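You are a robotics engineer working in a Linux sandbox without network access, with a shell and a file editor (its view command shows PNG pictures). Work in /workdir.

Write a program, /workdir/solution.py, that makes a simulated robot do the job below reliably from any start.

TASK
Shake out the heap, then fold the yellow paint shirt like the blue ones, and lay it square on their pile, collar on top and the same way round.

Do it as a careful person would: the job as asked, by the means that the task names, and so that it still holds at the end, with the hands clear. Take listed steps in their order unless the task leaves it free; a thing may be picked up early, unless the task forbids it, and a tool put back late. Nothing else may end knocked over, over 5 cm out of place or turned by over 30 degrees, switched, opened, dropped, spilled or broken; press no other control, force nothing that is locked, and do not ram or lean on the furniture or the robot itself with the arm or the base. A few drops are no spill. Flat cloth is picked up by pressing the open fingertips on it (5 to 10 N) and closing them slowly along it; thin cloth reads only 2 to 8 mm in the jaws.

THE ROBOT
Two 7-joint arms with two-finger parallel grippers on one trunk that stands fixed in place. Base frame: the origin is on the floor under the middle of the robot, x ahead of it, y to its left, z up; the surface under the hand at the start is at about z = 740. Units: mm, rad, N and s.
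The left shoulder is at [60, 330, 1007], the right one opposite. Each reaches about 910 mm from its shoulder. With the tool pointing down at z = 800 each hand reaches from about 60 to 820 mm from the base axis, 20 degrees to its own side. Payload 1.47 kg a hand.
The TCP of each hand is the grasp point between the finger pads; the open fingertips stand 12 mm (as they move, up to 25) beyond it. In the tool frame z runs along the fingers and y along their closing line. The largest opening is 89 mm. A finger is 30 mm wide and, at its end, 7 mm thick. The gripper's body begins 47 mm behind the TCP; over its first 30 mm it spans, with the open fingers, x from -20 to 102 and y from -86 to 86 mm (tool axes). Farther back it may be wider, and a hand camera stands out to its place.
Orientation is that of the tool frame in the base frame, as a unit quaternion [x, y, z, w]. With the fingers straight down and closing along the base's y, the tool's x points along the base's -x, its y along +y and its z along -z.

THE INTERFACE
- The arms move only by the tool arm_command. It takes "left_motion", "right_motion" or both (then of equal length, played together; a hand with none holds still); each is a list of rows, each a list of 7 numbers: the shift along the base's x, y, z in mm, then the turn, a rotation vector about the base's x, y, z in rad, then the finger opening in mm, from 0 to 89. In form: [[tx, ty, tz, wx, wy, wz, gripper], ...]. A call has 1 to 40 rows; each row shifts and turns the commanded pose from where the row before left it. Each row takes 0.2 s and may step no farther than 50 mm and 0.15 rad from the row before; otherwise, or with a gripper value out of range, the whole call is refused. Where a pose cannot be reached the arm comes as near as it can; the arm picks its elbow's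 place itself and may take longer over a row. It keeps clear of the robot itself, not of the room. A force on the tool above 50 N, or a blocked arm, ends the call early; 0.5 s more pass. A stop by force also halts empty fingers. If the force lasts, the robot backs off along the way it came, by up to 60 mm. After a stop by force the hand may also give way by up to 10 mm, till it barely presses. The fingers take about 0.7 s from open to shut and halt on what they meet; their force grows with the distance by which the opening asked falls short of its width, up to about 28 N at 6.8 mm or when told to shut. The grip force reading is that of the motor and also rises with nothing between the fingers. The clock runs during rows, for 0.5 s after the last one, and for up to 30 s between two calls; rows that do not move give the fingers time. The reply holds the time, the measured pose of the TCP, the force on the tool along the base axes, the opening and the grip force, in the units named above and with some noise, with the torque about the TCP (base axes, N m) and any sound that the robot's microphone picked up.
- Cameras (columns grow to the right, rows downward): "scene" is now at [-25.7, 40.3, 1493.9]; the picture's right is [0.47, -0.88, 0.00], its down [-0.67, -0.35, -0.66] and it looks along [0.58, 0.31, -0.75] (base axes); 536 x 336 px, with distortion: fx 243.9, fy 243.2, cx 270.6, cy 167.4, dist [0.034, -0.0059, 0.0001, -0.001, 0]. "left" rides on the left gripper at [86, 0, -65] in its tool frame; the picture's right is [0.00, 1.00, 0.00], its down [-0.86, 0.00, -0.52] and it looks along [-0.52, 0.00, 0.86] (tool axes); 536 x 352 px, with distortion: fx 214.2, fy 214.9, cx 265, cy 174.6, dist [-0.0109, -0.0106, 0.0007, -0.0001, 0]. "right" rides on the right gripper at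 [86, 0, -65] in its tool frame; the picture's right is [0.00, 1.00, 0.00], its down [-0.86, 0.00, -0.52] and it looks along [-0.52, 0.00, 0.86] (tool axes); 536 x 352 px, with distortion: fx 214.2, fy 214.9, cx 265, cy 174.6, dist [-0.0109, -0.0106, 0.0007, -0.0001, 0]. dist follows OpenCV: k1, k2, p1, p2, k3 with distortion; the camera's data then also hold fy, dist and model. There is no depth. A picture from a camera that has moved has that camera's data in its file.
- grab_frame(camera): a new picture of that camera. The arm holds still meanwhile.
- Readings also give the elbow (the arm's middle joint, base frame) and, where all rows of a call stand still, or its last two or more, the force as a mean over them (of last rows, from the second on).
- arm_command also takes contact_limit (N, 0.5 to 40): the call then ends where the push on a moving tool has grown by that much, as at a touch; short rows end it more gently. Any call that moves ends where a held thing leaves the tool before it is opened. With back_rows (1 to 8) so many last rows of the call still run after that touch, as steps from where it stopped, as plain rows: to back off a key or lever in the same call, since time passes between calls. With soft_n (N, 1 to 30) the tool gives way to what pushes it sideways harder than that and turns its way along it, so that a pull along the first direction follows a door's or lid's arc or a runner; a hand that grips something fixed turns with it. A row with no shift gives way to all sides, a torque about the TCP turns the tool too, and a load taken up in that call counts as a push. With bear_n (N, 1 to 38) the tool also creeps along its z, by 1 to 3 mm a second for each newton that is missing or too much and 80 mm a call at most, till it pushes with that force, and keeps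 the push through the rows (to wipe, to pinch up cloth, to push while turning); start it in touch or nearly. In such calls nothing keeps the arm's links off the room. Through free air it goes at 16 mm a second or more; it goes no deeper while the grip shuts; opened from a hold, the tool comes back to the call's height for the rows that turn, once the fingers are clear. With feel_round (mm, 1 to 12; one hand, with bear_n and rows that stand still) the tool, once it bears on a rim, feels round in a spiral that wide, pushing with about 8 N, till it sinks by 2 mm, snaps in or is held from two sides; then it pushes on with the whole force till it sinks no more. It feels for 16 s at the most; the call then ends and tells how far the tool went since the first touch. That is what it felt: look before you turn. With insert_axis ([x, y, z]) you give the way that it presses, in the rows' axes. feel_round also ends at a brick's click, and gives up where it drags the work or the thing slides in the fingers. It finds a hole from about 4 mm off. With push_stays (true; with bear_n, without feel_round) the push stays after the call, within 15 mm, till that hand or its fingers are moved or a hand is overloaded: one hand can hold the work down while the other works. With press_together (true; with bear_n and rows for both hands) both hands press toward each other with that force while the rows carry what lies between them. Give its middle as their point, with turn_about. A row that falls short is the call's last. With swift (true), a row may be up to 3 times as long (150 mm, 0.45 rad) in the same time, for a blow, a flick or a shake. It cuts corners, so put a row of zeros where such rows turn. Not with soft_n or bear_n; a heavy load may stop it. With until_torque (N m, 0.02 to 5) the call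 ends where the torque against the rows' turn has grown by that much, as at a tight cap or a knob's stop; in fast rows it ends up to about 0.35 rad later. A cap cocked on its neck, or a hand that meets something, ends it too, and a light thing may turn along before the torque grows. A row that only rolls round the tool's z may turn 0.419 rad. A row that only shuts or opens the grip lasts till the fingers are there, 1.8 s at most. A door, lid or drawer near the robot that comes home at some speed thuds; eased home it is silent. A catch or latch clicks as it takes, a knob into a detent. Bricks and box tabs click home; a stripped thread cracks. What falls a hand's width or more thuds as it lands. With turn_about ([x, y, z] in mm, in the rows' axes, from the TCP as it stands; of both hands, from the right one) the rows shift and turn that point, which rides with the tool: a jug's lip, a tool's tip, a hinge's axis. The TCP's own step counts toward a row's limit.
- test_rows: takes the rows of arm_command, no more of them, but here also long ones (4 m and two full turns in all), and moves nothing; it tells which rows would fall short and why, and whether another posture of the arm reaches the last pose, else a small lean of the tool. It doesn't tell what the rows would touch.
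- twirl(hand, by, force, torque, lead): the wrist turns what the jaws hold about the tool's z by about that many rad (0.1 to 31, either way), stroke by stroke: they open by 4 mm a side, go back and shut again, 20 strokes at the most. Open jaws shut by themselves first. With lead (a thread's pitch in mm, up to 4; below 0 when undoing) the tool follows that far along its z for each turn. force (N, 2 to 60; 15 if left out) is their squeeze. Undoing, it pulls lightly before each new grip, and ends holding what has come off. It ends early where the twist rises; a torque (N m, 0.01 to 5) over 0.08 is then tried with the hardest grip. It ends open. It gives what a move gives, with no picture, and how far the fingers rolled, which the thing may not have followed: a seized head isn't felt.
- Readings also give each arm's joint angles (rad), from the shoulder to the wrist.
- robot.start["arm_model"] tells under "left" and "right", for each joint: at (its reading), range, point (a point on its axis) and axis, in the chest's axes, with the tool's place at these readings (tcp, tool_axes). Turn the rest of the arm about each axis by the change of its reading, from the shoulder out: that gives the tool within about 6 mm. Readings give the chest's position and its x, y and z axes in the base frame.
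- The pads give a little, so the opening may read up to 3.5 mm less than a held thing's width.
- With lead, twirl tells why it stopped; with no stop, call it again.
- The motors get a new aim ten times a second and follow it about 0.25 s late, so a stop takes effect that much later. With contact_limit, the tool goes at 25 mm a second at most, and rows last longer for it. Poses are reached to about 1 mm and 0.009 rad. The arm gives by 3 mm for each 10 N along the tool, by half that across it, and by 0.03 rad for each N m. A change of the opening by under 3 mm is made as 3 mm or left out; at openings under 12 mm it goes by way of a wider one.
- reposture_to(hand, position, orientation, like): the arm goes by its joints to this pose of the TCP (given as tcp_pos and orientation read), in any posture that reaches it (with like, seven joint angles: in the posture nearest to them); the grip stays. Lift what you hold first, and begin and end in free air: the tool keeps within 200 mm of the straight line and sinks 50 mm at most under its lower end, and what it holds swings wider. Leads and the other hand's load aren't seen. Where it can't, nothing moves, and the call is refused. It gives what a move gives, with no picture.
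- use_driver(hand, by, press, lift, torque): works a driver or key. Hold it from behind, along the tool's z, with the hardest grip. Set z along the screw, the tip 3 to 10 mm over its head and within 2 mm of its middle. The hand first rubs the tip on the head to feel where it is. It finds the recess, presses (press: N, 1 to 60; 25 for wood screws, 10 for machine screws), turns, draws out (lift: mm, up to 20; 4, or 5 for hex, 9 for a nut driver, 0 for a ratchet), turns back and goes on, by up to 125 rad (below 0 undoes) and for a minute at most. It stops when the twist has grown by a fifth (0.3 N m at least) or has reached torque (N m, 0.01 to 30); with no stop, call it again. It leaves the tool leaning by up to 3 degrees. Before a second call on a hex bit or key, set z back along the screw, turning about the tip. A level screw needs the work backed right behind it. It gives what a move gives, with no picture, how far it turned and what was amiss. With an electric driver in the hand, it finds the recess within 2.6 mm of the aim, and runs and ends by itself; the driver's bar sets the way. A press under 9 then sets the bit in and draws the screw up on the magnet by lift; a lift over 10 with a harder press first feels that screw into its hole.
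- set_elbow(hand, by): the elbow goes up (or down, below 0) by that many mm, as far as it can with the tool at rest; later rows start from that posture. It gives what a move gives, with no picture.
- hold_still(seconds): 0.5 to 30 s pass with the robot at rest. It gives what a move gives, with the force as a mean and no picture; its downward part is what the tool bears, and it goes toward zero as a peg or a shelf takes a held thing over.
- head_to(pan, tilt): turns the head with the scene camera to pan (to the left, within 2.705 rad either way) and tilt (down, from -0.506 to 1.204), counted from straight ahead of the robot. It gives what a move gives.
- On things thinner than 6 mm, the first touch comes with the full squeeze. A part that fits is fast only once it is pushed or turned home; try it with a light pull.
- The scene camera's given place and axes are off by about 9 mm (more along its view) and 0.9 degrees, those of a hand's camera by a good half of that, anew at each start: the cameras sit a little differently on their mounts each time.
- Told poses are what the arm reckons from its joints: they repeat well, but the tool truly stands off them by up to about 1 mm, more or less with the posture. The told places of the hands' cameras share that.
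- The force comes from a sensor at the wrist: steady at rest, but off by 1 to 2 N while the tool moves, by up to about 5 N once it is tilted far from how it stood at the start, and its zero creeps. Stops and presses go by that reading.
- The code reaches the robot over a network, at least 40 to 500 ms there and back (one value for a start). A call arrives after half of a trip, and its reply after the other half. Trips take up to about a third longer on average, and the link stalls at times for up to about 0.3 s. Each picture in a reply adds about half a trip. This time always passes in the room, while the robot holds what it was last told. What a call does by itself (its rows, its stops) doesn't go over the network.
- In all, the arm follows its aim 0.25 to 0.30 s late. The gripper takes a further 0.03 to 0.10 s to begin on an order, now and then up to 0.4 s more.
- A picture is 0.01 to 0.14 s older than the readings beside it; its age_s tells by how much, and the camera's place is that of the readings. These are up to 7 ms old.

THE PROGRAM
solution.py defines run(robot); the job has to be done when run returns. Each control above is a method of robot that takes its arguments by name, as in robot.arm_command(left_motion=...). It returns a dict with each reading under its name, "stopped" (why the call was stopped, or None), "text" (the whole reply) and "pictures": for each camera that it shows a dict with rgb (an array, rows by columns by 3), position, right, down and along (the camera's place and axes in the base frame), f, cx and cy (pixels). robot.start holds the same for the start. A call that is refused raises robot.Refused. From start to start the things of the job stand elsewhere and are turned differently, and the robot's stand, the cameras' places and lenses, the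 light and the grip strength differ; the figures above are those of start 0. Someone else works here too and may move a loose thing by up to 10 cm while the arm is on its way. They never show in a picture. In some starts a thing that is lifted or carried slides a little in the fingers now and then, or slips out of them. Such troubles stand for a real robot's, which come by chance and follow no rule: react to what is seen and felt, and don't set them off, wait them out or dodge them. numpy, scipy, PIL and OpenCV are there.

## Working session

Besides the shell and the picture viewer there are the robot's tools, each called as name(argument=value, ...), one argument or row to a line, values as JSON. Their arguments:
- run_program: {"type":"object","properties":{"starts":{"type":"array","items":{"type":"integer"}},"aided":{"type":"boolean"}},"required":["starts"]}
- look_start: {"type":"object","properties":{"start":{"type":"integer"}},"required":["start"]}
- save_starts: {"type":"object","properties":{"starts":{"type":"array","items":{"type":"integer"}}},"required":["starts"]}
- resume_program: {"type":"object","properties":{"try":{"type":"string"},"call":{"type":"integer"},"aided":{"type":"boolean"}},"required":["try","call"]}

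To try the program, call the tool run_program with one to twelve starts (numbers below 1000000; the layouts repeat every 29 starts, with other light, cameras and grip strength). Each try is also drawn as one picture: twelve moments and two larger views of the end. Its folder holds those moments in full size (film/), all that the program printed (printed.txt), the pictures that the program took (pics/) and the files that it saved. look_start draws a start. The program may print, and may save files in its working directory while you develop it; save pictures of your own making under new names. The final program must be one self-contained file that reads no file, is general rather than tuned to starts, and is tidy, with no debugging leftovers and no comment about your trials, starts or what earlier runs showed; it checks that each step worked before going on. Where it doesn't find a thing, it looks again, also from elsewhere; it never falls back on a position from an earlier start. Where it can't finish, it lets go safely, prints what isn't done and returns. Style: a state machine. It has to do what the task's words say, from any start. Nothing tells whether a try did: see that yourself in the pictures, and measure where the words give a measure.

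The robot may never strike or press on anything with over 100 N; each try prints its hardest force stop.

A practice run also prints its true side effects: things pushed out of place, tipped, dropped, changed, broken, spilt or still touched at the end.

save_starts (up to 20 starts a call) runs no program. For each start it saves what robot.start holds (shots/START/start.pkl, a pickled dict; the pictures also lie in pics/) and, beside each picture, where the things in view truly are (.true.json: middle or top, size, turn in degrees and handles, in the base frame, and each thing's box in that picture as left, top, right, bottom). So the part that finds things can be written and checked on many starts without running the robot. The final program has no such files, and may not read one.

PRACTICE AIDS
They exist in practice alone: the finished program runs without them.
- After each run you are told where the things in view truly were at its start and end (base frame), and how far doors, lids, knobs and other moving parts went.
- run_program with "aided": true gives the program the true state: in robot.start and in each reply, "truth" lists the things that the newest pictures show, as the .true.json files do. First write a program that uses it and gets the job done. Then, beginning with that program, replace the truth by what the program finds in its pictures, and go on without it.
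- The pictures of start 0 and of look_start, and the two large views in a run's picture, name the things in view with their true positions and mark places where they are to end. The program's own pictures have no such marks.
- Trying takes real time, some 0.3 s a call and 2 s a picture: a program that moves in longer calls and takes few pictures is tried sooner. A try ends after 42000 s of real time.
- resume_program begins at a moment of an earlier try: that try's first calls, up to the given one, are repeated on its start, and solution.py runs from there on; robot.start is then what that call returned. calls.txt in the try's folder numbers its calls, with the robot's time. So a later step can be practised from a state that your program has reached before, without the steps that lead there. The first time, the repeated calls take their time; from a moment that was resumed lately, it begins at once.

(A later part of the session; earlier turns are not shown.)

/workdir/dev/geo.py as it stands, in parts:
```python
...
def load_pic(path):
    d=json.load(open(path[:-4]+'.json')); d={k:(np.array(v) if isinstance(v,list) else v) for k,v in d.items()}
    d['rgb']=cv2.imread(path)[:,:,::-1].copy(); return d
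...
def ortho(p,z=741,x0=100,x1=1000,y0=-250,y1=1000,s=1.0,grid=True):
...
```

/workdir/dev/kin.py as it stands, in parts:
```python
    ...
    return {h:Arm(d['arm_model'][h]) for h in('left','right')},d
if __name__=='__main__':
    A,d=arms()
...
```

run_program(
  starts=[0,24,6,2],
  aided=true,
)

```text
start 0: the program ran to its end; ended at 58 s after 23 calls; force stops 0; side effects: none; picture: runs/005_start0/film.png
truly, at the start (base frame, mm): yellow paint shirt middle [528.0, 429.0, 772.0], its own corners (two of the hem, then the upper outer ends) [[449.0, 425.0, 741.0], [521.0, 433.0, 741.0], [577.0, 331.0, 741.0], [473.0, 506.0, 741.0]], the middle of its top edge [612.0, 407.0, 745.0], 20% lying open; folded paint shirt middle [397.0, 31.0, 771.0], turned -97.0 degrees; folded paint shirt middle [407.0, 28.0, 750.0], turned -99.0 degrees; shirt basket middle [741.0, 3.0, 782.0], turned -178.0 degrees
truly, at the end (base frame, mm): yellow paint shirt middle [351.0, 397.0, 746.0], its own corners (two of the hem, then the upper outer ends) [[424.0, 438.0, 760.0], [336.0, 635.0, 742.0], [537.0, 527.0, 748.0], [256.0, 132.0, 746.0]], the middle of its top edge [465.0, 280.0, 742.0], 65% lying open; folded paint shirt middle [397.0, 31.0, 771.0], turned -97.0 degrees; folded paint shirt middle [407.0, 28.0, 750.0], turned -99.0 degrees
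.
[17] pinch real 1077 clock 44.7 stop None
      l [492.4, 323.1, 766.4] err 1.7 F [-0.8, 0.5, 7.3] w 6.7 4.4 q [-0.83, 0.39, 0.81, 2.36, -0.53, 0.57, 1.68]
      r [389.7, -9.4, 979.9] err 0.7 F [0.1, -0.2, 0.1] w 2.9 27.6 q [0.76, -0.04, 0.01, 2.04, -0.0, 1.14, -0.27]
      own [[400, 151, 754], [500, 337, 749], [462, 227, 741], [381, -25, 975]] neck [450.0, 18.0, 783.0] open 0.26 top 975.0
[18] raise real 1146 clock 47.2 stop None
      l [448.4, 519.7, 1167.1] err 3.3 F [0.3, -0.8, 0.1] w 3.2 27.6 q [-1.24, -0.13, 0.71, 1.57, 0.09, 1.68, 1.03]
      r [449.8, 60.4, 1170.3] err 0.5 F [0.1, 0.6, -0.4] w 2.9 28.0 q [0.74, 0.3, 0.05, 1.08, -0.01, 1.69, -0.77]
      own [[484, 315, 961], [450, 532, 1150], [452, 389, 839], [450, 43, 1165]] neck [466.0, 156.0, 955.0] open 0.18 top 1166.0
[19] stretch real 1207 clock 49.6 stop stopped in row 6 (left hand): the force on the tool changed by as much as was asked; the commanded pose now lies on the row's line, as far along as the tool got
      l [450.3, 548.4, 1169.1] err 41.6 F [0.2, -3.1, -0.4] w 3.2 28.0 q [-1.24, -0.06, 0.69, 1.51, 0.05, 1.68, 1.02]
      r [448.8, 31.2, 1169.9] err 41.2 F [0.1, 2.7, -0.1] w 2.9 28.0 q [0.71, 0.2, 0.04, 1.23, -0.01, 1.64, -0.82]
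      own [[480, 316, 1002], [452, 561, 1152], [457, 389, 866], [449, 14, 1164]] neck [463.0, 150.0, 968.0] open 0.16 top 1166.0
clock: 49.6
left_tcp_pos: [450.3, 548.4, 1169.1]
left_orientation: [0.707, 0.707, 0.001, 0.005]
left_wrist_force: [0.2, -3.1, -0.4]
left_wrist_torque: [-0.03, 0.03, -0.04]
left_width: 3.2
left_grip_force: 28.0
left_joint angles: [-1.244, -0.065, 0.691, 1.513, 0.049, 1.676, 1.023]
left_elbow: [98.9, 
[20] pic scene real 1214
[21] lay real 1297 clock 53.8 stop None
      l [298.2, 669.7, 830.2] err 1.9 F [0.1, -2.7, 0.0] w 3.2 27.6 q [-1.48, 0.05, 0.52, 2.43, -0.05, 0.66, 0.65]
      r [300.1, 159.2, 830.2] err 0.8 F [0.4, 2.2, 0.3] w 2.9 28.0 q [1.0, 0.42, 0.12, 1.91, -0.08, 0.82, -0.4]
      own [[419, 442, 761], [300, 683, 813], [539, 525, 749], [300, 142, 825]] neck [456.0, 284.0, 742.0] open 0.53 top 826.0
[22] let go real 1335 clock 57.5 stop None
      l [561.9, 450.9, 1130.2] err 2.1 F [0.3, 1.7, 0.1] w 89.0 0.0 q [-1.0, -0.32, 0.61, 2.03, 0.47, 0.91, -0.56]
      r [350.0, 0.6, 1050.4] err 0.7 F [-0.2, 0.5, 0.3] w 89.0 0.1 q [0.81, -0.13, 0.04, 1.95, 0.01, 1.33, -0.72]
      own [[424, 438, 760], [336, 635, 742], [537, 527, 748], [256, 132, 746]] neck [465.0, 280.0, 742.0] open 0.65 top 782.0
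[23] pic left real 1337

start 24: the program ran to its end; ended at 58 s after 23 calls; force stops 0; side effects: none; picture: runs/005_start24/film.png
truly, at the start (base frame, mm): yellow paint shirt middle [478.0, 329.0, 772.0], its own corners (two of the hem, then the upper outer ends) [[399.0, 325.0, 741.0], [471.0, 333.0, 741.0], [527.0, 231.0, 741.0], [423.0, 406.0, 741.0]], the middle of its top edge [562.0, 307.0, 745.0], 20% lying open; folded paint shirt middle [355.0, -112.0, 771.0], turned -88.0 degrees; folded paint shirt middle [365.0, -107.0, 750.0], turned -91.0 degrees; shirt basket middle [698.0, -69.0, 782.0], turned 179.0 degrees
truly, at the end (base frame, mm): yellow paint shirt middle [297.0, 298.0, 748.0], its own corners (two of the hem, then the upper outer ends) [[383.0, 335.0, 759.0], [272.0, 547.0, 742.0], [471.0, 431.0, 741.0], [245.0, 45.0, 761.0]], the middle of its top edge [405.0, 181.0, 747.0], 58% lying open; folded paint shirt middle [355.0, -112.0, 771.0], turned -88.0 degrees; folded paint shirt middle [365.0, -107.0, 750.0], turned -91.0 degrees
pinch real 1039 clock 42.0 stop None
      l [394.2, 217.2, 766.9] err 2.1 F [-0.2, 0.4, 6.8] w 3.2 27.0 q [-0.7, 0.1, 0.98, 2.68, -0.21, 0.41, 1.96]
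      r [355.0, -110.0, 980.3] err 0.3 F [-0.2, 0.1, -0.6] w 4.0 27.3 q [0.7, -0.35, -0.05, 2.35, -0.02, 1.14, -0.39]
      own [[375, 54, 746], [394, 224, 759], [370, 170, 741], [346, -127, 960]] neck [396.0, -15.0, 777.0] open 0.29 top 976.0
[18] raise real 1135 clock 45.4 stop None
      l [424.0, 422.0, 1168.0] err 3.0 F [-0.2, -0.4, -0.2] w 3.2 27.2 q [-0.71, -0.31, 0.36, 1.75, 0.11, 1.69, 1.21]
      r [425.2, -40.1, 1169.7] err 0.4 F [-0.3, 0.7, -0.6] w 4.0 26.7 q [0.73, 0.02, -0.06, 1.43, 0.0, 1.69, -0.9]
      own [[448, 211, 947], [424, 428, 1159], [405, 299, 851], [426, -59, 1149]] neck [426.0, 58.0, 934.0] open 0.17 top 1165.0
[19] stretch real 1191 clock 48.0 stop stopped in row 6 (left hand): the force on the tool changed by as much as was asked; the commanded pose now lies on the row's line, as far along as the tool got
      l [424.0, 452.2, 1168.7] err 37.8 F [-0.1, -2.6, -0.3] w 3.2 26.4 q [-0.73, -0.28, 0.32, 1.73, 0.09, 1.68, 1.16]
      r [425.4, -71.5, 1170.1] err 38.5 F [-0.3, 3.2, -0.3] w 4.0 27.1 q [0.7, -0.04, -0.08, 1.51, -0.0, 1.68, -0.95]
      own [[447, 213, 988], [424, 459, 1160], [399, 298, 875], [426, -90, 1150]] neck [425.0, 60.0, 952.0] open 0.16 top 1166.0
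clock: 48.0
left_tcp_pos: [424.0, 452.2, 1168.7]
left_orientation: [0.706, 0.708, -0.001, 0.0]
left_wrist_force: [-0.1, -2.6, -0.3]
left_wrist_torque: [-0.09, -0.02, -0.02]
left_width: 3.2
left_grip_force: 26.4
left_joint angles: [-0.728, -0.276, 0.321, 1.726, 0.087, 1.679, 1.164]
left_elbow: [47.1,
[20] pic scene real 1200
[21] lay real 1285 clock 52.3 stop None
      l [249.0, 575.5, 830.4] err 1.1 F [-0.2, -2.0, 0.3] w 3.2 27.5 q [-0.98, -0.3, 0.07, 2.79, 0.03, 0.64, 0.63]
      r [249.5, 59.2, 829.8] err 1.0 F [0.2, 2.3, -0.2] w 4.0 27.3 q [0.96, 0.1, 0.16, 2.36, -0.03, 0.68, -0.43]
      own [[381, 340, 759], [249, 582, 822], [475, 430, 741], [250, 40, 809]] neck [397.0, 185.0, 749.0] open 0.5 top 825.0
[22] let go real 1319 clock 56.9 stop None
      l [510.7, 350.3, 1130.6] err 1.0 F [0.2, 0.5, 0.2] w 88.9 0.0 q [-0.32, -0.5, 0.21, 2.24, 0.21, 0.86, -0.2]
      r [349.5, 1.2, 1050.0] err 1.3 F [-0.5, 0.5, -0.2] w 88.9 0.0 q [0.81, -0.13, 0.04, 1.95, 0.0, 1.33, -0.72]
      own [[383, 335, 759], [272, 547, 742], [471, 431, 741], [245, 45, 761]] neck [405.0, 181.0, 747.0] open 0.58 top 774.0
[23] pic left real 1322

start 6: the program ran to its end; ended at 50 s after 19 calls; force stops 0; side effects: paint shirt is still touched; picture: runs/005_start6/film.png
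truly, at the start (base frame, mm): yellow paint shirt middle [472.0, 311.0, 772.0], its own corners (two of the hem, then the upper outer ends) [[551.0, 315.0, 741.0], [479.0, 307.0, 741.0], [423.0, 409.0, 741.0], [527.0, 234.0, 741.0]], the middle of its top edge [388.0, 333.0, 745.0], 20% lying open; folded paint shirt middle [351.0, -77.0, 771.0], turned -84.0 degrees; folded paint shirt middle [362.0, -68.0, 750.0], turned -86.0 degrees; shirt basket middle [690.0, -105.0, 782.0], turned 180.0 degrees; thick pin middle [364.0, 735.0, 774.0], turned 90.0 degrees; thin pin middle [286.0, 735.0, 774.0], turned 90.0 degrees; thick pin middle [325.0, 736.0, 774.0], turned 90.0 degrees; thin pin middle [365.0, 776.0, 774.0], turned 90.0 degrees
truly, at the end (base frame, mm): yellow paint shirt middle [417.0, -37.0, 1001.0], its own corners (two of the hem, then the upper outer ends) [[426.0, -98.0, 869.0], [447.0, 85.0, 798.0], [383.0, -62.0, 854.0], [433.0, -77.0, 1130.0]], the middle of its top edge [418.0, -89.0, 1035.0], 13% lying open; folded paint shirt middle [350.0, -77.0, 771.0], turned -84.0 degrees; folded paint shirt middle [362.0, -68.0, 750.0], turned -86.0 degrees
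.0
[14] pic left real 1047
[15] above real 1110 clock 37.5 stop None
      l [378.3, 55.1, 773.1] err 1.5 F [-0.2, 0.1, 0.5] w 49.9 0.4 q [-0.16, 0.32, 0.83, 2.41, -0.45, 0.56, 2.48]
      r [354.9, -109.9, 980.3] err 0.3 F [0.2, 0.3, -0.9] w 7.1 5.7 q [0.63, -0.35, 0.01, 2.35, 0.0, 1.14, -0.41]
      own [[331, -2, 783], [381, 78, 742], [367, 46, 743], [346, -145, 952]] neck [336.0, -145.0, 851.0] open 0.22 top 977.0
[16] press real 1158 clock 38.9 stop stopped in row 3 (left hand): the force on the tool changed by as much as was asked; the commanded pose now lies on the row's line, as far along as the tool got
      l [379.0, 55.3, 769.0] err 23.0 F [-0.5, -0.4, 2.3] w 49.9 0.4 q [-0.14, 0.33, 0.81, 2.41, -0.47, 0.55, 2.5]
      r [354.9, -109.6, 980.4] err 0.6 F [0.0, 0.3, -1.0] w 7.1 5.9 q [0.63, -0.35, 0.01, 2.35, 0.0, 1.14, -0.41]
      own [[331, -2, 783], [382, 77, 741], [366, 45, 742], [346, -145, 952]] neck [339.0, -143.0, 851.0] open 0.22 top 977.0
clock: 38.9
left_tcp_pos: [379.0, 55.3, 769.0]
left_orientation: [0.75, 0.662, -0.001, 0.001]
left_wrist_force: [-0.5, -0.4, 2.3]
left_wrist_torque: [0.05, -0.1, 0.0]
left_width: 49.9
left_grip_force: 0.4
left_joint angles: [-0.141, 0.332, 0.813, 2.412, -0.468, 0.545, 2.498]
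left_elbow: [194.1, 311.
[17] pinch real 1504 clock 47.4 stop None
      l [380.2, 55.6, 770.6] err 2.0 F [0.9, -0.1, 5.5] w 8.7 8.3 q [-0.14, 0.33, 0.81, 2.41, -0.46, 0.54, 2.49]
      r [354.9, -109.6, 980.4] err 0.6 F [0.1, 0.3, -1.0] w 7.1 5.6 q [0.63, -0.35, 0.01, 2.35, 0.0, 1.14, -0.41]
      own [[331, -2, 783], [383, 80, 741], [376, 41, 741], [346, -145, 952]] neck [339.0, -143.0, 851.0] open 0.2 top 977.0
[18] raise real 1588 clock 50.0 stop stopped in row 9 (left hand): the held thing left the tool; the commanded pose is now the measured one
      l [421.9, 410.7, 1158.6] err 15.0 F [0.1, -0.2, 0.0] w 0.0 17.7 q [-0.53, -0.33, 0.24, 1.81, 0.08, 1.65, 1.27]
      r [423.3, -41.7, 1164.4] err 6.1 F [-0.4, 0.3, -0.1] w 6.5 4.0 q [0.67, 0.01, 0.0, 1.46, -0.0, 1.68, -0.88]
      own [[451, -52, 865], [420, 70, 796], [411, -18, 852], [434, -76, 1131]] neck [418.0, -89.0, 1035.0] open 0.14 top 1159.0
clock: 50.0
left_tcp_pos: [421.9, 410.7, 1158.6]
left_orientation: [0.708, 0.706, 0.002, -0.001]
left_wrist_force: [0.1, -0.2, 0.0]
left_wrist_torque: [0.04, 0.02, -0.01]
left_width: 0.0
left_grip_force: 17.7
left_joint angles: [-0.532, -0.33, 0.243, 1.81, 0.075, 1.648, 1.271]
left_elbow: [26.1, 295
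missed
[19] pic scene real 1594

start 2: the program ran to its end; ended at 84 s after 23 calls; force stops 0; side effects: none; picture: runs/005_start2/film.png
truly, at the start (base frame, mm): yellow paint shirt middle [522.0, 361.0, 772.0], its own corners (two of the hem, then the upper outer ends) [[601.0, 366.0, 741.0], [529.0, 357.0, 741.0], [472.0, 459.0, 741.0], [577.0, 284.0, 741.0]], the middle of its top edge [438.0, 383.0, 745.0], 20% lying open; folded paint shirt middle [393.0, -2.0, 771.0], turned -88.0 degrees; folded paint shirt middle [403.0, 3.0, 750.0], turned -91.0 degrees; thin pin middle [336.0, 785.0, 774.0], turned 90.0 degrees; thick pin middle [375.0, 786.0, 774.0], turned 90.0 degrees
truly, at the end (base frame, mm): yellow paint shirt middle [332.0, 161.0, 765.0], its own corners (two of the hem, then the upper outer ends) [[358.0, 263.0, 757.0], [313.0, 227.0, 775.0], [430.0, 303.0, 741.0], [372.0, 79.0, 776.0]], the middle of its top edge [404.0, 74.0, 755.0], 34% lying open; folded paint shirt middle [387.0, -25.0, 771.0], turned -95.0 degrees; folded paint shirt middle [402.0, -26.0, 750.0], turned -98.0 degrees
inch real 1978 clock 69.9 stop None
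      l [457.8, 91.6, 766.8] err 12.1 F [-1.0, 0.4, 4.9] w 4.0 25.6 q [-0.22, 0.45, 0.74, 2.25, -0.53, 0.61, 1.94]
      r [390.9, -60.4, 980.3] err 1.0 F [0.1, 0.3, -0.1] w 7.2 4.7 q [0.86, -0.15, -0.17, 2.16, -0.03, 1.13, -0.34]
      own [[369, -32, 787], [481, 109, 743], [398, 57, 784], [385, -120, 908]] neck [380.0, -104.0, 836.0] open 0.22 top 987.0
[18] raise real 2032 clock 72.6 stop None
      l [452.5, 453.8, 1166.4] err 16.8 F [-0.1, -28.1, -0.4] w 2.4 21.9 q [-0.76, -0.18, 0.38, 1.64, 0.09, 1.68, 1.17]
      r [443.6, 24.9, 1170.9] err 16.2 F [0.5, 27.2, 0.0] w 6.8 4.5 q [0.83, 0.23, -0.13, 1.16, 0.06, 1.73, -0.88]
      own [[474, 233, 1029], [460, 427, 1122], [416, 242, 959], [471, 7, 1079]] neck [459.0, 12.0, 1019.0] open 0.2 top 1169.0
[19] stretch real 2058 clock 74.2 stop stopped in row 2 (right hand): the force on the tool changed by as much as was asked; the commanded pose now lies on the row's line, as far along as the tool got
      l [454.0, 455.1, 1166.6] err 85.1 F [-0.3, -13.2, -0.2] w 2.4 20.6 q [-0.76, -0.16, 0.38, 1.62, 0.09, 1.69, 1.16]
      r [440.6, 24.5, 1172.7] err 85.1 F [0.0, 13.2, -0.4] w 6.8 4.4 q [0.83, 0.21, -0.12, 1.2, 0.06, 1.7, -0.9]
      own [[465, 222, 1014], [457, 416, 1122], [423, 222, 938], [476, 8, 1085]] neck [461.0, -3.0, 1021.0] open 0.18 top 1170.0
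clock: 74.2
left_tcp_pos: [454.0, 455.1, 1166.6]
left_orientation: [0.719, 0.695, -0.015, 0.009]
left_wrist_force: [-0.3, -13.2, -0.2]
left_wrist_torque: [-0.24, -0.01, 0.01]
left_width: 2.4
left_grip_force: 20.6
left_joint angles: [-0.757, -0.161, 0.377, 1.62, 0.086, 1.691, 1.162]
left_elbow: [74.0
[20] pic scene real 2064
[21] lay real 2165 clock 78.6 stop None
      l [297.4, 534.9, 828.8] err 3.7 F [-0.1, -11.5, -0.1] w 2.4 21.3 q [-0.9, -0.28, 0.2, 2.77, 0.09, 0.65, 0.8]
      r [303.1, 111.1, 833.9] err 5.1 F [-0.3, 12.1, 0.3] w 6.8 4.5 q [1.08, 0.29, -0.01, 2.09, 0.0, 0.76, -0.51]
      own [[412, 307, 756], [306, 498, 783], [450, 313, 741], [368, 93, 776]] neck [401.0, 87.0, 748.0] open 0.34 top 837.0
[22] let go real 2254 clock 83.6 stop None
      l [560.6, 406.2, 1132.0] err 6.5 F [0.0, -0.5, -0.3] w 88.8 0.1 q [-0.35, -0.3, 0.14, 2.09, 0.2, 0.82, -0.3]
      r [350.4, -7.3, 1044.8] err 9.0 F [0.0, 0.0, 0.5] w 88.8 0.0 q [0.94, -0.14, -0.09, 1.97, -0.03, 1.33, -0.7]
      own [[358, 263, 757], [313, 227, 775], [430, 303, 741], [372, 79, 776]] neck [404.0, 74.0, 755.0] open 0.34 top 832.0
[23] pic left real 2257
```

```bash
cd /workdir; pkill -f 'loadavg' ; grep -v '^$' /tmp/load.txt | tail -30; for s in 0 24 6 2; do ls -la --time-style=full-iso runs/005_start$s/solution.py runs/005_start$s/film.png | cut -c30-; done; grep '^\[' runs/005_start0/printed.txt | cut -c1-100; grep '^\[' runs/005_start2/printed.txt | cut -c1-100
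```

```text
    1 root      10 -10   65036  12728   9968 S   0.0   0.3   0:14.09 process_a+
    2 root      20   0       0      0      0 S   0.0   0.0   0:00.00 kthreadd
    3 root      20   0       0      0      0 S   0.0   0.0   0:00.00 pool_work+
    4 root       0 -20       0      0      0 I   0.0   0.0   0:00.00 kworker/R+
    5 root       0 -20       0      0      0 I   0.0   0.0   0:00.00 kworker/R+
0.00 0.00 0.00 2/125 1861
14:15:26
  PID USER      PR  NI    VIRT    RES    SHR S  %CPU  %MEM     TIME+ COMMAND
    1 root      10 -10   65036  12728   9968 S   0.0   0.3   0:14.20 process_a+
    2 root      20   0       0      0      0 S   0.0   0.0   0:00.00 kthreadd
    3 root      20   0       0      0      0 S   0.0   0.0   0:00.00 pool_work+
    4 root       0 -20       0      0      0 I   0.0   0.0   0:00.00 kworker/R+
    5 root       0 -20       0      0      0 I   0.0   0.0   0:00.00 kworker/R+
0.00 0.00 0.00 2/125 1867
14:16:26
  PID USER      PR  NI    VIRT    RES    SHR S  %CPU  %MEM     TIME+ COMMAND
    1 root      10 -10   65036  12728   9968 S   0.0   0.3   0:14.31 process_a+
    2 root      20   0       0      0      0 S   0.0   0.0   0:00.00 kthreadd
    3 root      20   0       0      0      0 S   0.0   0.0   0:00.00 pool_work+
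    4 root       0 -20       0      0      0 I   0.0   0.0   0:00.00 kworker/R+
    5 root       0 -20       0      0      0 I   0.0   0.0   0:00.00 kworker/R+
0.00 0.00 0.00 1/125 1873
14:17:26
  PID USER      PR  NI    VIRT    RES    SHR S  %CPU  %MEM     TIME+ COMMAND
  442 root      20   0   21096  15492   5556 S   4.9   0.4   0:23.41 python3.13
    1 root      10 -10   65036  12728   9968 S   0.0   0.3   0:14.43 process_a+
    2 root      20   0       0      0      0 S   0.0   0.0   0:00.00 kthreadd
    3 root      20   0       0      0      0 S   0.0   0.0   0:00.00 pool_work+
    4 root       0 -20       0      0      0 I   0.0   0.0   0:00.00 kworker/R+
0.06 0.02 0.00 1/125 1879
820 1970-01-01 00:00:00.000000000 +0000 runs/005_start0/film.png
367 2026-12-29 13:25:47.580212598 +0000 runs/005_start0/solution.py
080 1970-01-01 00:00:00.000000000 +0000 runs/005_start24/film.png
367 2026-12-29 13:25:47.686113262 +0000 runs/005_start24/solution.py
927 1970-01-01 00:00:00.000000000 +0000 runs/005_start6/film.png
367 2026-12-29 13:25:46.725315165 +0000 runs/005_start6/solution.py
229 1970-01-01 00:00:00.000000000 +0000 runs/005_start2/film.png
367 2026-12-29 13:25:47.653252019 +0000 runs/005_start2/solution.py
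[1] over real 8 clock 3.3 stop None
[2] grab real 174 clock 8.2 stop None
[3] lift shake real 326 clock 12.2 stop None
[4] pic scene real 334
[5] lay real 422 clock 15.7 stop None
[6] pic right real 430
[7] above real 472 clock 18.2 stop None
[8] press real 495 clock 19.7 stop stopped in row 4 (right hand): the force on the tool changed by a
[9] pinch real 564 clock 23.6 stop None
[10] lift shake real 628 clock 27.4 stop None
[11] pic scene real 633
[12] pic left real 640
[13] touch real 723 clock 32.0 stop None
[14] pic left real 730
[15] above real 764 clock 34.2 stop None
[16] press real 792 clock 35.8 stop stopped in row 3 (left hand): the force on the tool changed by a
[17] pinch real 1077 clock 44.7 stop None
[18] raise real 1146 clock 47.2 stop None
[19] stretch real 1207 clock 49.6 stop stopped in row 6 (left hand): the force on the tool changed b
[20] pic scene real 1214
[21] lay real 1297 clock 53.8 stop None
[22] let go real 1335 clock 57.5 stop None
[23] pic left real 1337
[1] over real 8 clock 3.3 stop None
[2] grab real 184 clock 8.1 stop None
[3] lift shake real 347 clock 12.2 stop None
[4] pic scene real 358
[5] lay real 460 clock 15.9 stop None
[6] pic right real 468
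[7] above real 512 clock 18.7 stop None
[8] press real 543 clock 20.3 stop stopped in row 4 (right hand): the force on the tool changed by a
[9] pinch real 978 clock 33.4 stop None
[10] lift shake real 1089 clock 37.2 stop None
[11] pic scene real 1099
[12] pic left real 1112
[13] touch real 1211 clock 42.1 stop None
[14] pic left real 1221
[15] above real 1281 clock 44.8 stop None
[16] press real 1313 clock 46.1 stop stopped in row 2 (left hand): the force on the tool changed by 
[17] pinch real 1978 clock 69.9 stop None
[18] raise real 2032 clock 72.6 stop None
[19] stretch real 2058 clock 74.2 stop stopped in row 2 (right hand): the force on the tool changed 
[20] pic scene real 2064
[21] lay real 2165 clock 78.6 stop None
[22] let go real 2254 clock 83.6 stop None
[23] pic left real 2257
```

View /workdir/runs/005_start0/film.png

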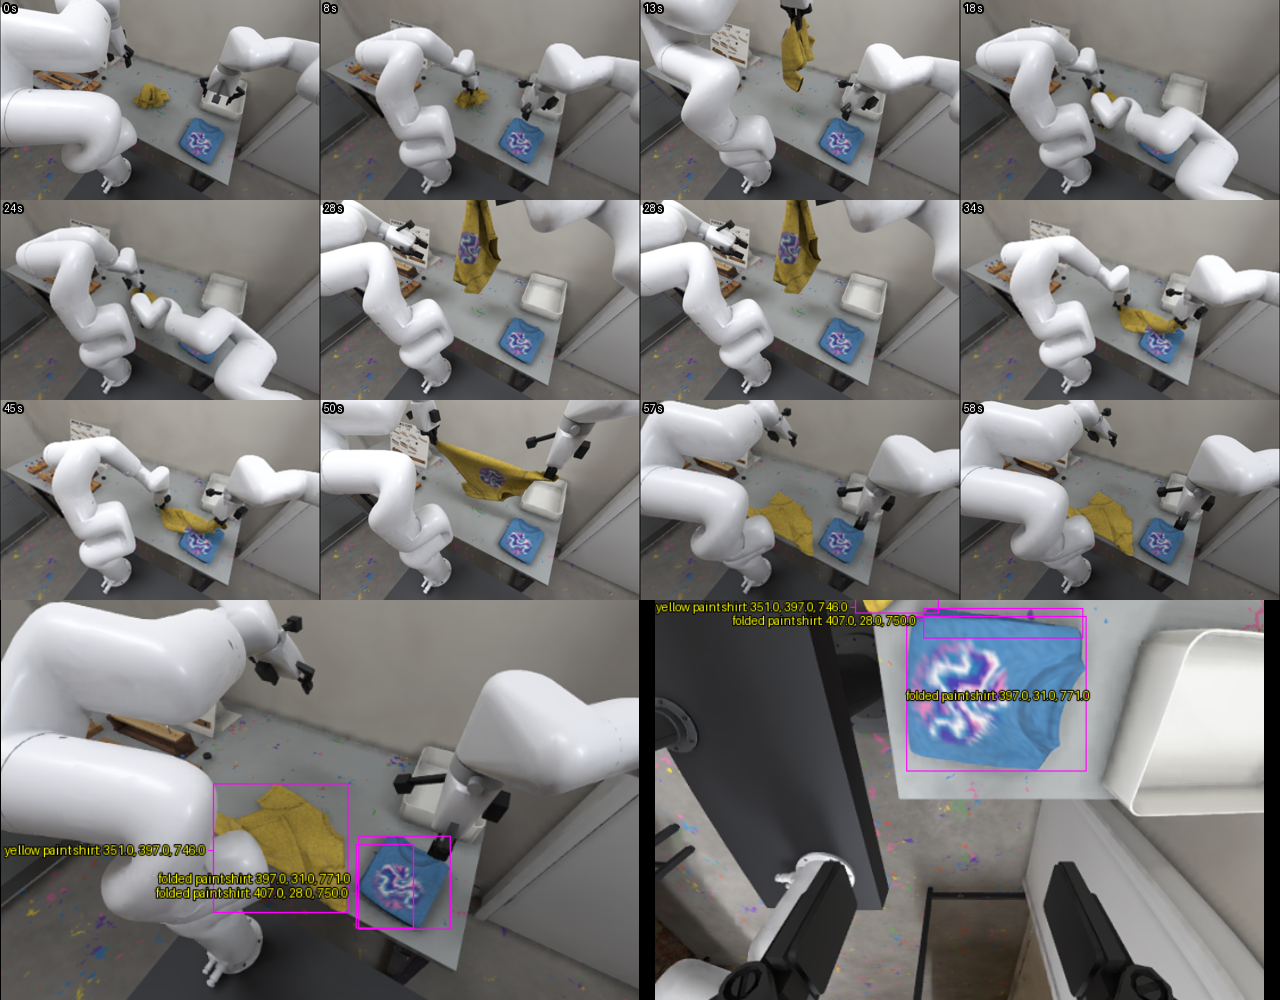

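```bash
cd /workdir
ls runs/005_start0/pics | tr '\n' ' '; cat > dev/mont.py <<'E'
import sys, cv2, numpy as np
def mont(ims,cols,out='/workdir/dev/v.png',labels=None):
    h=max(i.shape[0] for i in ims); w=max(i.shape[1] for i in ims)
    T=[]
    for k,i in enumerate(ims):
        t=np.zeros((h,w,3),np.uint8); t[:i.shape[0],:i.shape[1]]=i if i.ndim==3 else i[...,None]
        if labels: cv2.putText(t,str(labels[k]),(4,h-8),0,0.55,(0,0,255),2)
        T.append(t)
    while len(T)%cols: T.append(T[0]*0)
    cv2.imwrite(out,np.vstack([np.hstack(T[i:i+cols]) for i in range(0,len(T),cols)]))
if __name__=='__main__':
    f=sys.argv[2:]; mont([cv2.imread(x) for x in f],int(sys.argv[1]),labels=[x.split('/')[-3][4:]+' '+x.split('/')[-1][:-4] for x in f])
E
python3 dev/mont.py 4 $(for s in 0 24; do ls runs/005_start$s/pics/*.png | grep -v 000_; echo runs/005_start$s/film/06*; done)
```

```text
000_left.json 000_left.png 000_right.json 000_right.png 000_scene.json 000_scene.png 005_scene.json 005_scene.png 007_right.json 007_right.png 014_scene.json 014_scene.png 015_left.json 015_left.png 017_left.json 017_left.png 025_scene.json 025_scene.png 029_left.json 029_left.png 
```

View /workdir/dev/v.png

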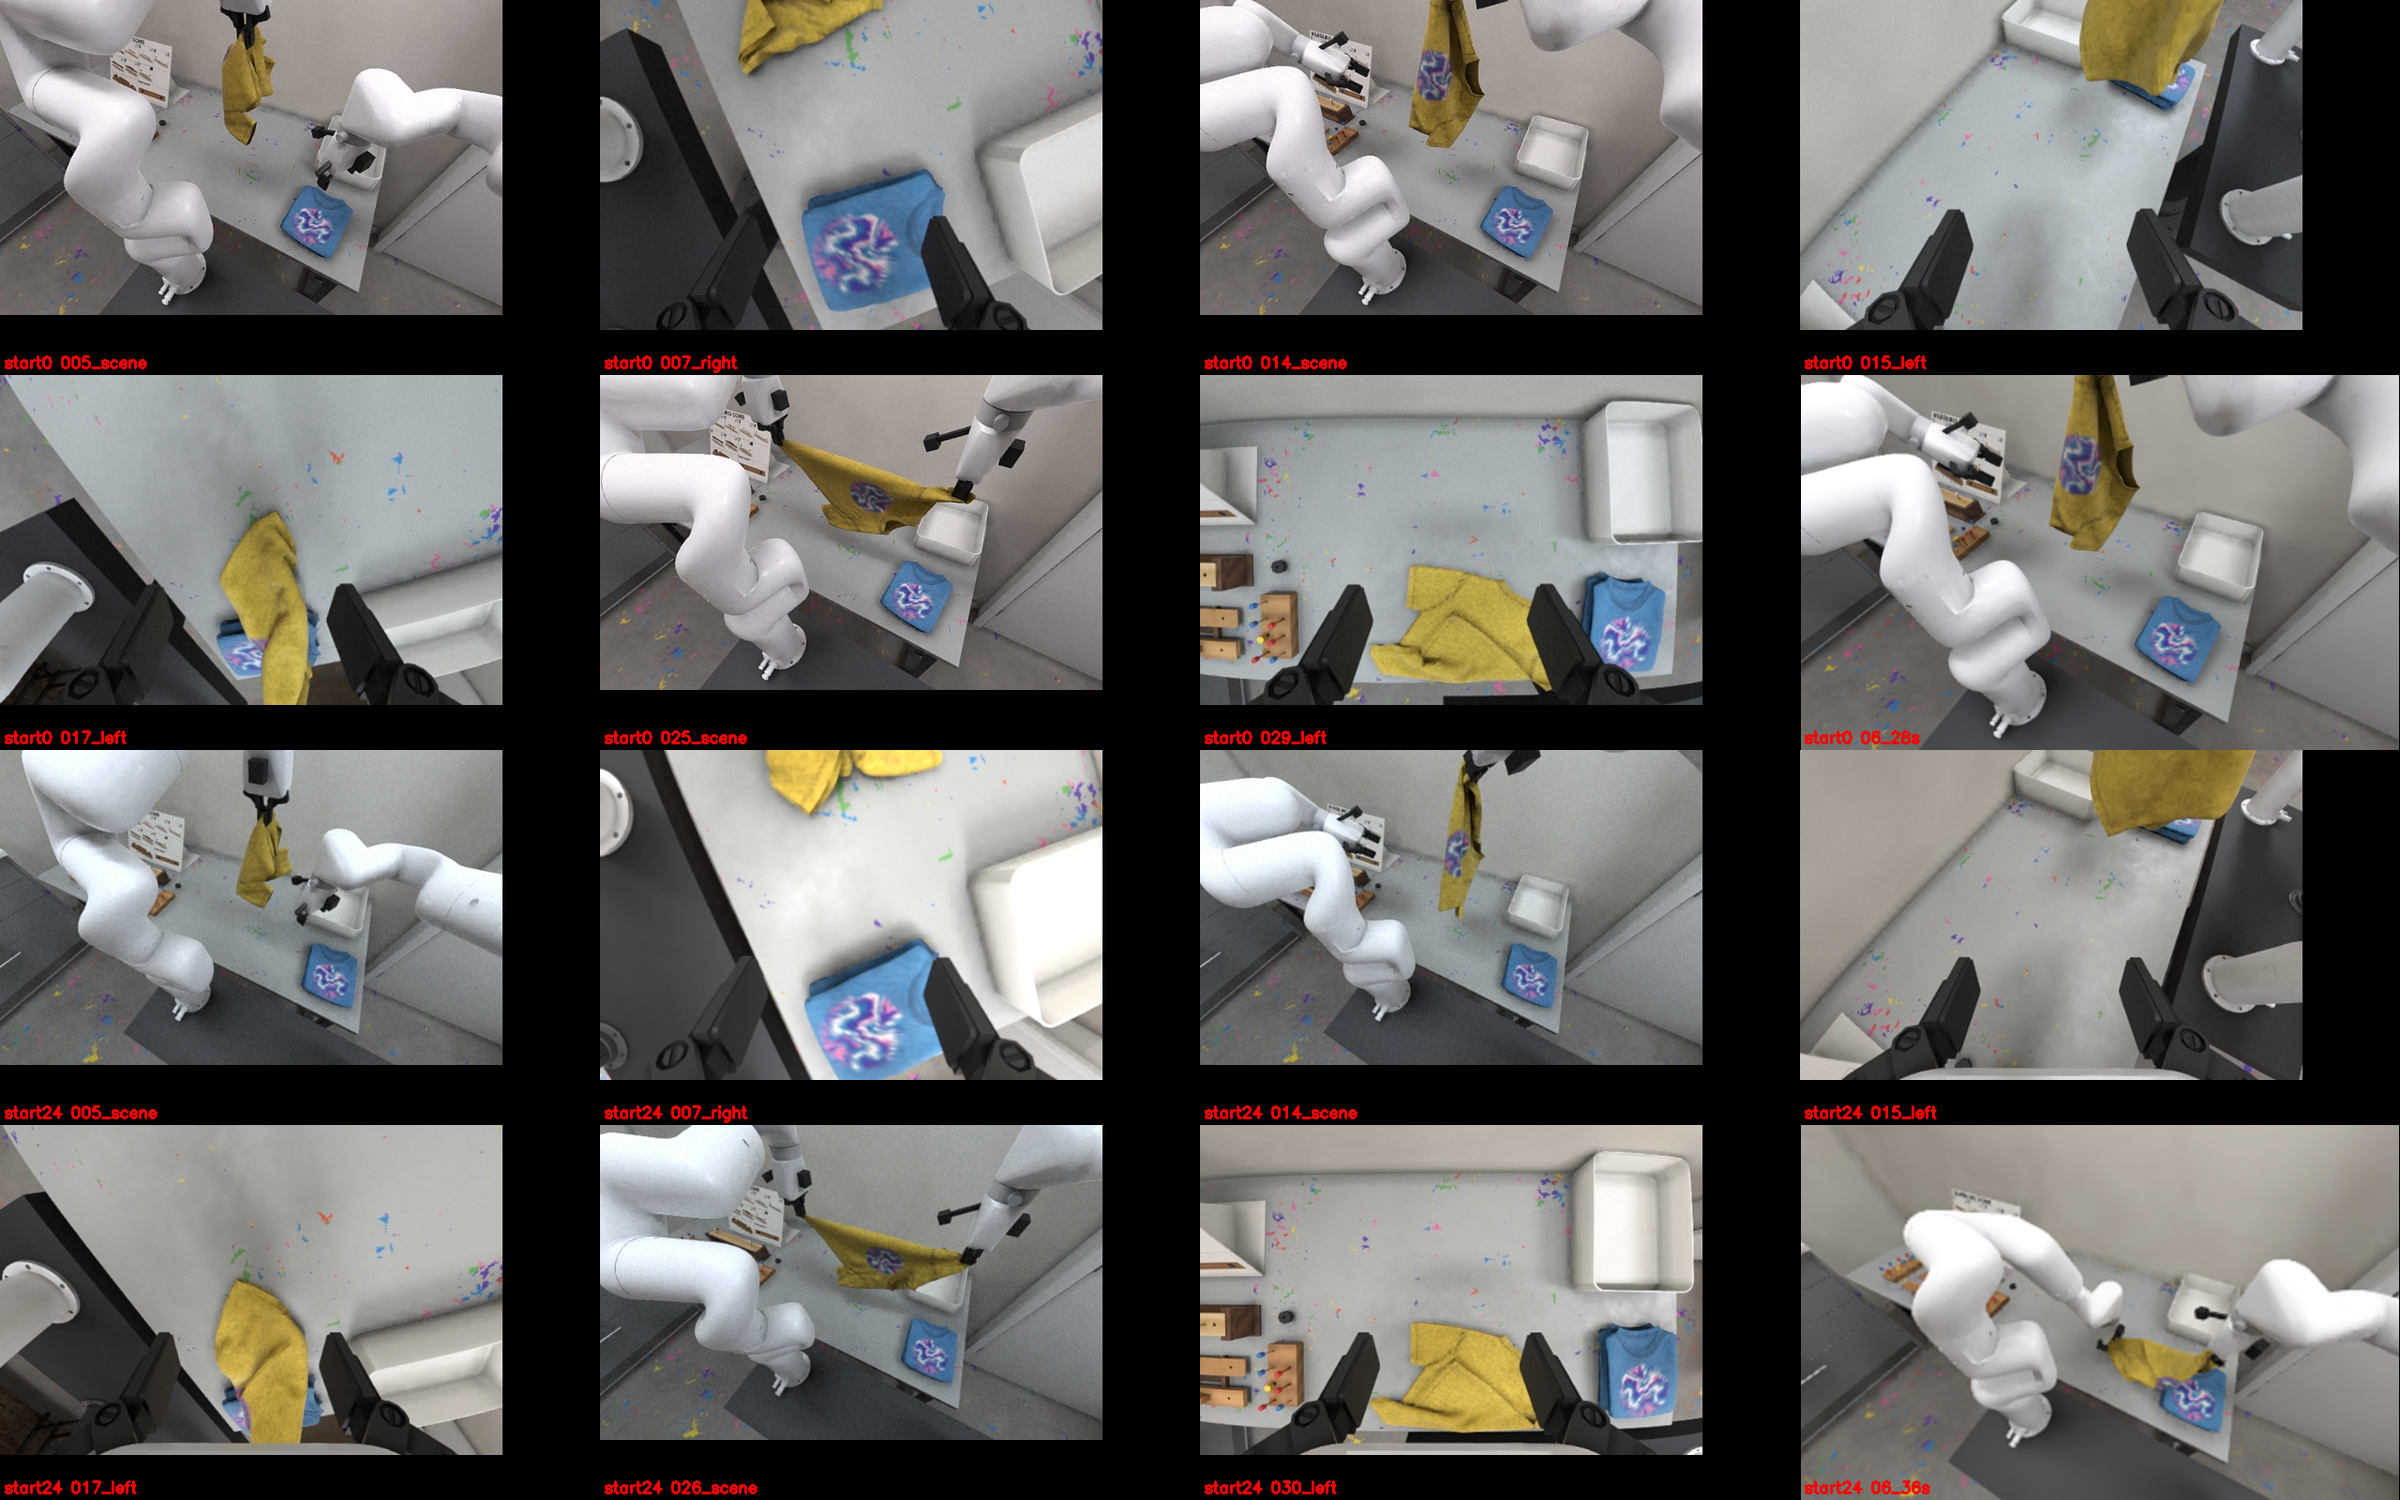

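```bash
cd /workdir/dev; python3 -c "
from geo import *; from mont import mont
a=ortho(load_pic('../runs/005_start0/pics/029_left.png'),743,200,650,50,750,0.8)
b=ortho(load_pic('../runs/005_start24/pics/030_left.png'),743,150,600,-50,650,0.8)
c=cv2.resize(cv2.imread('../runs/005_start0/pics/025_scene.png')[40:200,170:420],(875,560),interpolation=cv2.INTER_CUBIC)
d=cv2.resize(cv2.imread('../runs/005_start0/pics/014_scene.png')[0:160,140:390],(875,560),interpolation=cv2.INTER_CUBIC)
mont([a,b,c,d],2)
"; sed -n '/^\[7\]/,/^\[15\]/p' ../runs/005_start0/printed.txt | grep -E '^\[|own|      [lr] ' | cut -c1-150;  sed -n '/^\[8\]/,/^\[11\]/p' ../runs/005_start6/printed.txt | grep -E '^\[|own|      [r] ' | cut -c1-150
```

```text
[7] above real 472 clock 18.2 stop None
      l [490.0, 518.2, 818.9] err 1.1 F [0.0, 0.0, -0.1] w 89.0 0.1 q [-0.85, 0.24, 0.44, 2.23, -0.16, 0.69, -0.29]
      r [330.0, 351.8, 772.2] err 1.8 F [0.4, -0.2, -0.3] w 49.9 0.1 q [1.22, 1.04, -0.0, 1.07, -0.14, 0.85, 0.6]
      own [[447, 378, 755], [450, 460, 746], [532, 381, 747], [314, 337, 757]] neck [549.0, 406.0, 742.0] open 0.29 top 819.0
[8] press real 495 clock 19.7 stop stopped in row 4 (right hand): the force on the tool changed by as much as was asked; the commanded pose now lies o
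      l [489.9, 518.3, 818.9] err 1.2 F [-0.1, 0.1, -0.1] w 89.0 0.0 q [-0.85, 0.24, 0.44, 2.23, -0.16, 0.69, -0.29]
      r [330.9, 351.7, 767.7] err 21.8 F [0.6, -0.3, 0.5] w 49.9 0.3 q [1.22, 1.05, 0.0, 1.07, -0.14, 0.84, 0.6]
      own [[447, 378, 755], [450, 460, 746], [532, 381, 747], [314, 338, 756]] neck [549.0, 406.0, 742.0] open 0.29 top 819.0
[9] pinch real 564 clock 23.6 stop None
      l [489.9, 518.2, 819.0] err 1.0 F [0.1, 0.0, -0.1] w 89.0 0.1 q [-0.85, 0.24, 0.44, 2.23, -0.16, 0.69, -0.29]
      r [330.1, 353.5, 769.0] err 2.4 F [-0.3, 0.1, 6.1] w 3.2 28.2 q [1.22, 1.05, 0.0, 1.06, -0.14, 0.85, 0.6]
      own [[446, 378, 755], [450, 459, 746], [531, 380, 746], [317, 342, 761]] neck [549.0, 406.0, 742.0] open 0.27 top 819.0
[10] lift shake real 628 clock 27.4 stop None
      l [430.3, 620.0, 1100.7] err 0.8 F [1.7, 0.6, 1.3] w 89.0 0.0 q [-1.19, 0.24, 0.14, 1.58, 0.79, 1.84, -2.09]
      r [431.2, 287.6, 1384.5] err 6.1 F [1.3, -1.3, -1.4] w 2.9 28.1 q [0.93, 0.31, 0.14, 1.08, -0.09, 0.56, 0.04]
      own [[420, 328, 1104], [511, 350, 941], [455, 307, 953], [430, 285, 1366]] neck [464.0, 240.0, 1198.0] open 0.12 top 1403.0
[11] pic scene real 633
[12] pic left real 640
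[13] touch real 723 clock 32.0 stop None
      l [469.5, 389.4, 959.4] err 1.0 F [0.0, -0.4, -0.3] w 89.0 0.0 q [-1.09, -0.28, 0.88, 2.24, 0.24, 1.09, 0.88]
      r [389.7, -9.2, 979.9] err 0.9 F [0.6, -0.1, -0.4] w 2.9 27.8 q [0.76, -0.04, 0.01, 2.04, -0.0, 1.14, -0.27]
      own [[400, 150, 753], [498, 344, 742], [460, 227, 741], [381, -25, 975]] neck [450.0, 18.0, 783.0] open 0.27 top 975.0
[14] pic left real 730
[15] above real 764 clock 34.2 stop None
[8] press real 501 clock 18.1 stop stopped in row 2 (right hand): the force on the tool changed by as much as was asked; the commanded pose now lies o
      r [489.6, 300.6, 772.1] err 26.1 F [0.1, 0.2, 1.7] w 49.9 0.7 q [0.73, 1.12, 0.3, 1.03, 0.13, 0.72, -1.0]
      own [[478, 341, 741], [496, 341, 773], [377, 333, 741], [501, 281, 741]] neck [366.0, 296.0, 750.0] open 0.25 top 810.0
[9] pinch real 752 clock 26.6 stop None
      r [489.8, 302.8, 772.9] err 2.3 F [-0.7, 0.0, 6.7] w 8.1 8.4 q [0.73, 1.13, 0.31, 1.03, 0.13, 0.72, -1.0]
      own [[477, 344, 741], [494, 343, 775], [379, 332, 741], [496, 276, 741]] neck [383.0, 303.0, 742.0] open 0.23 top 810.0
[10] lift shake real 909 clock 31.1 stop None
      r [394.2, 189.0, 1386.1] err 4.1 F [0.3, 0.3, -1.1] w 7.1 6.2 q [0.77, 0.13, 0.27, 1.08, -0.05, 1.07, -0.03]
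      own [[399, 188, 1101], [394, 276, 1042], [405, 244, 1106], [399, 178, 1344]] neck [391.0, 206.0, 1256.0] open 0.12 top 1389.0
[11] pic scene real 918
```

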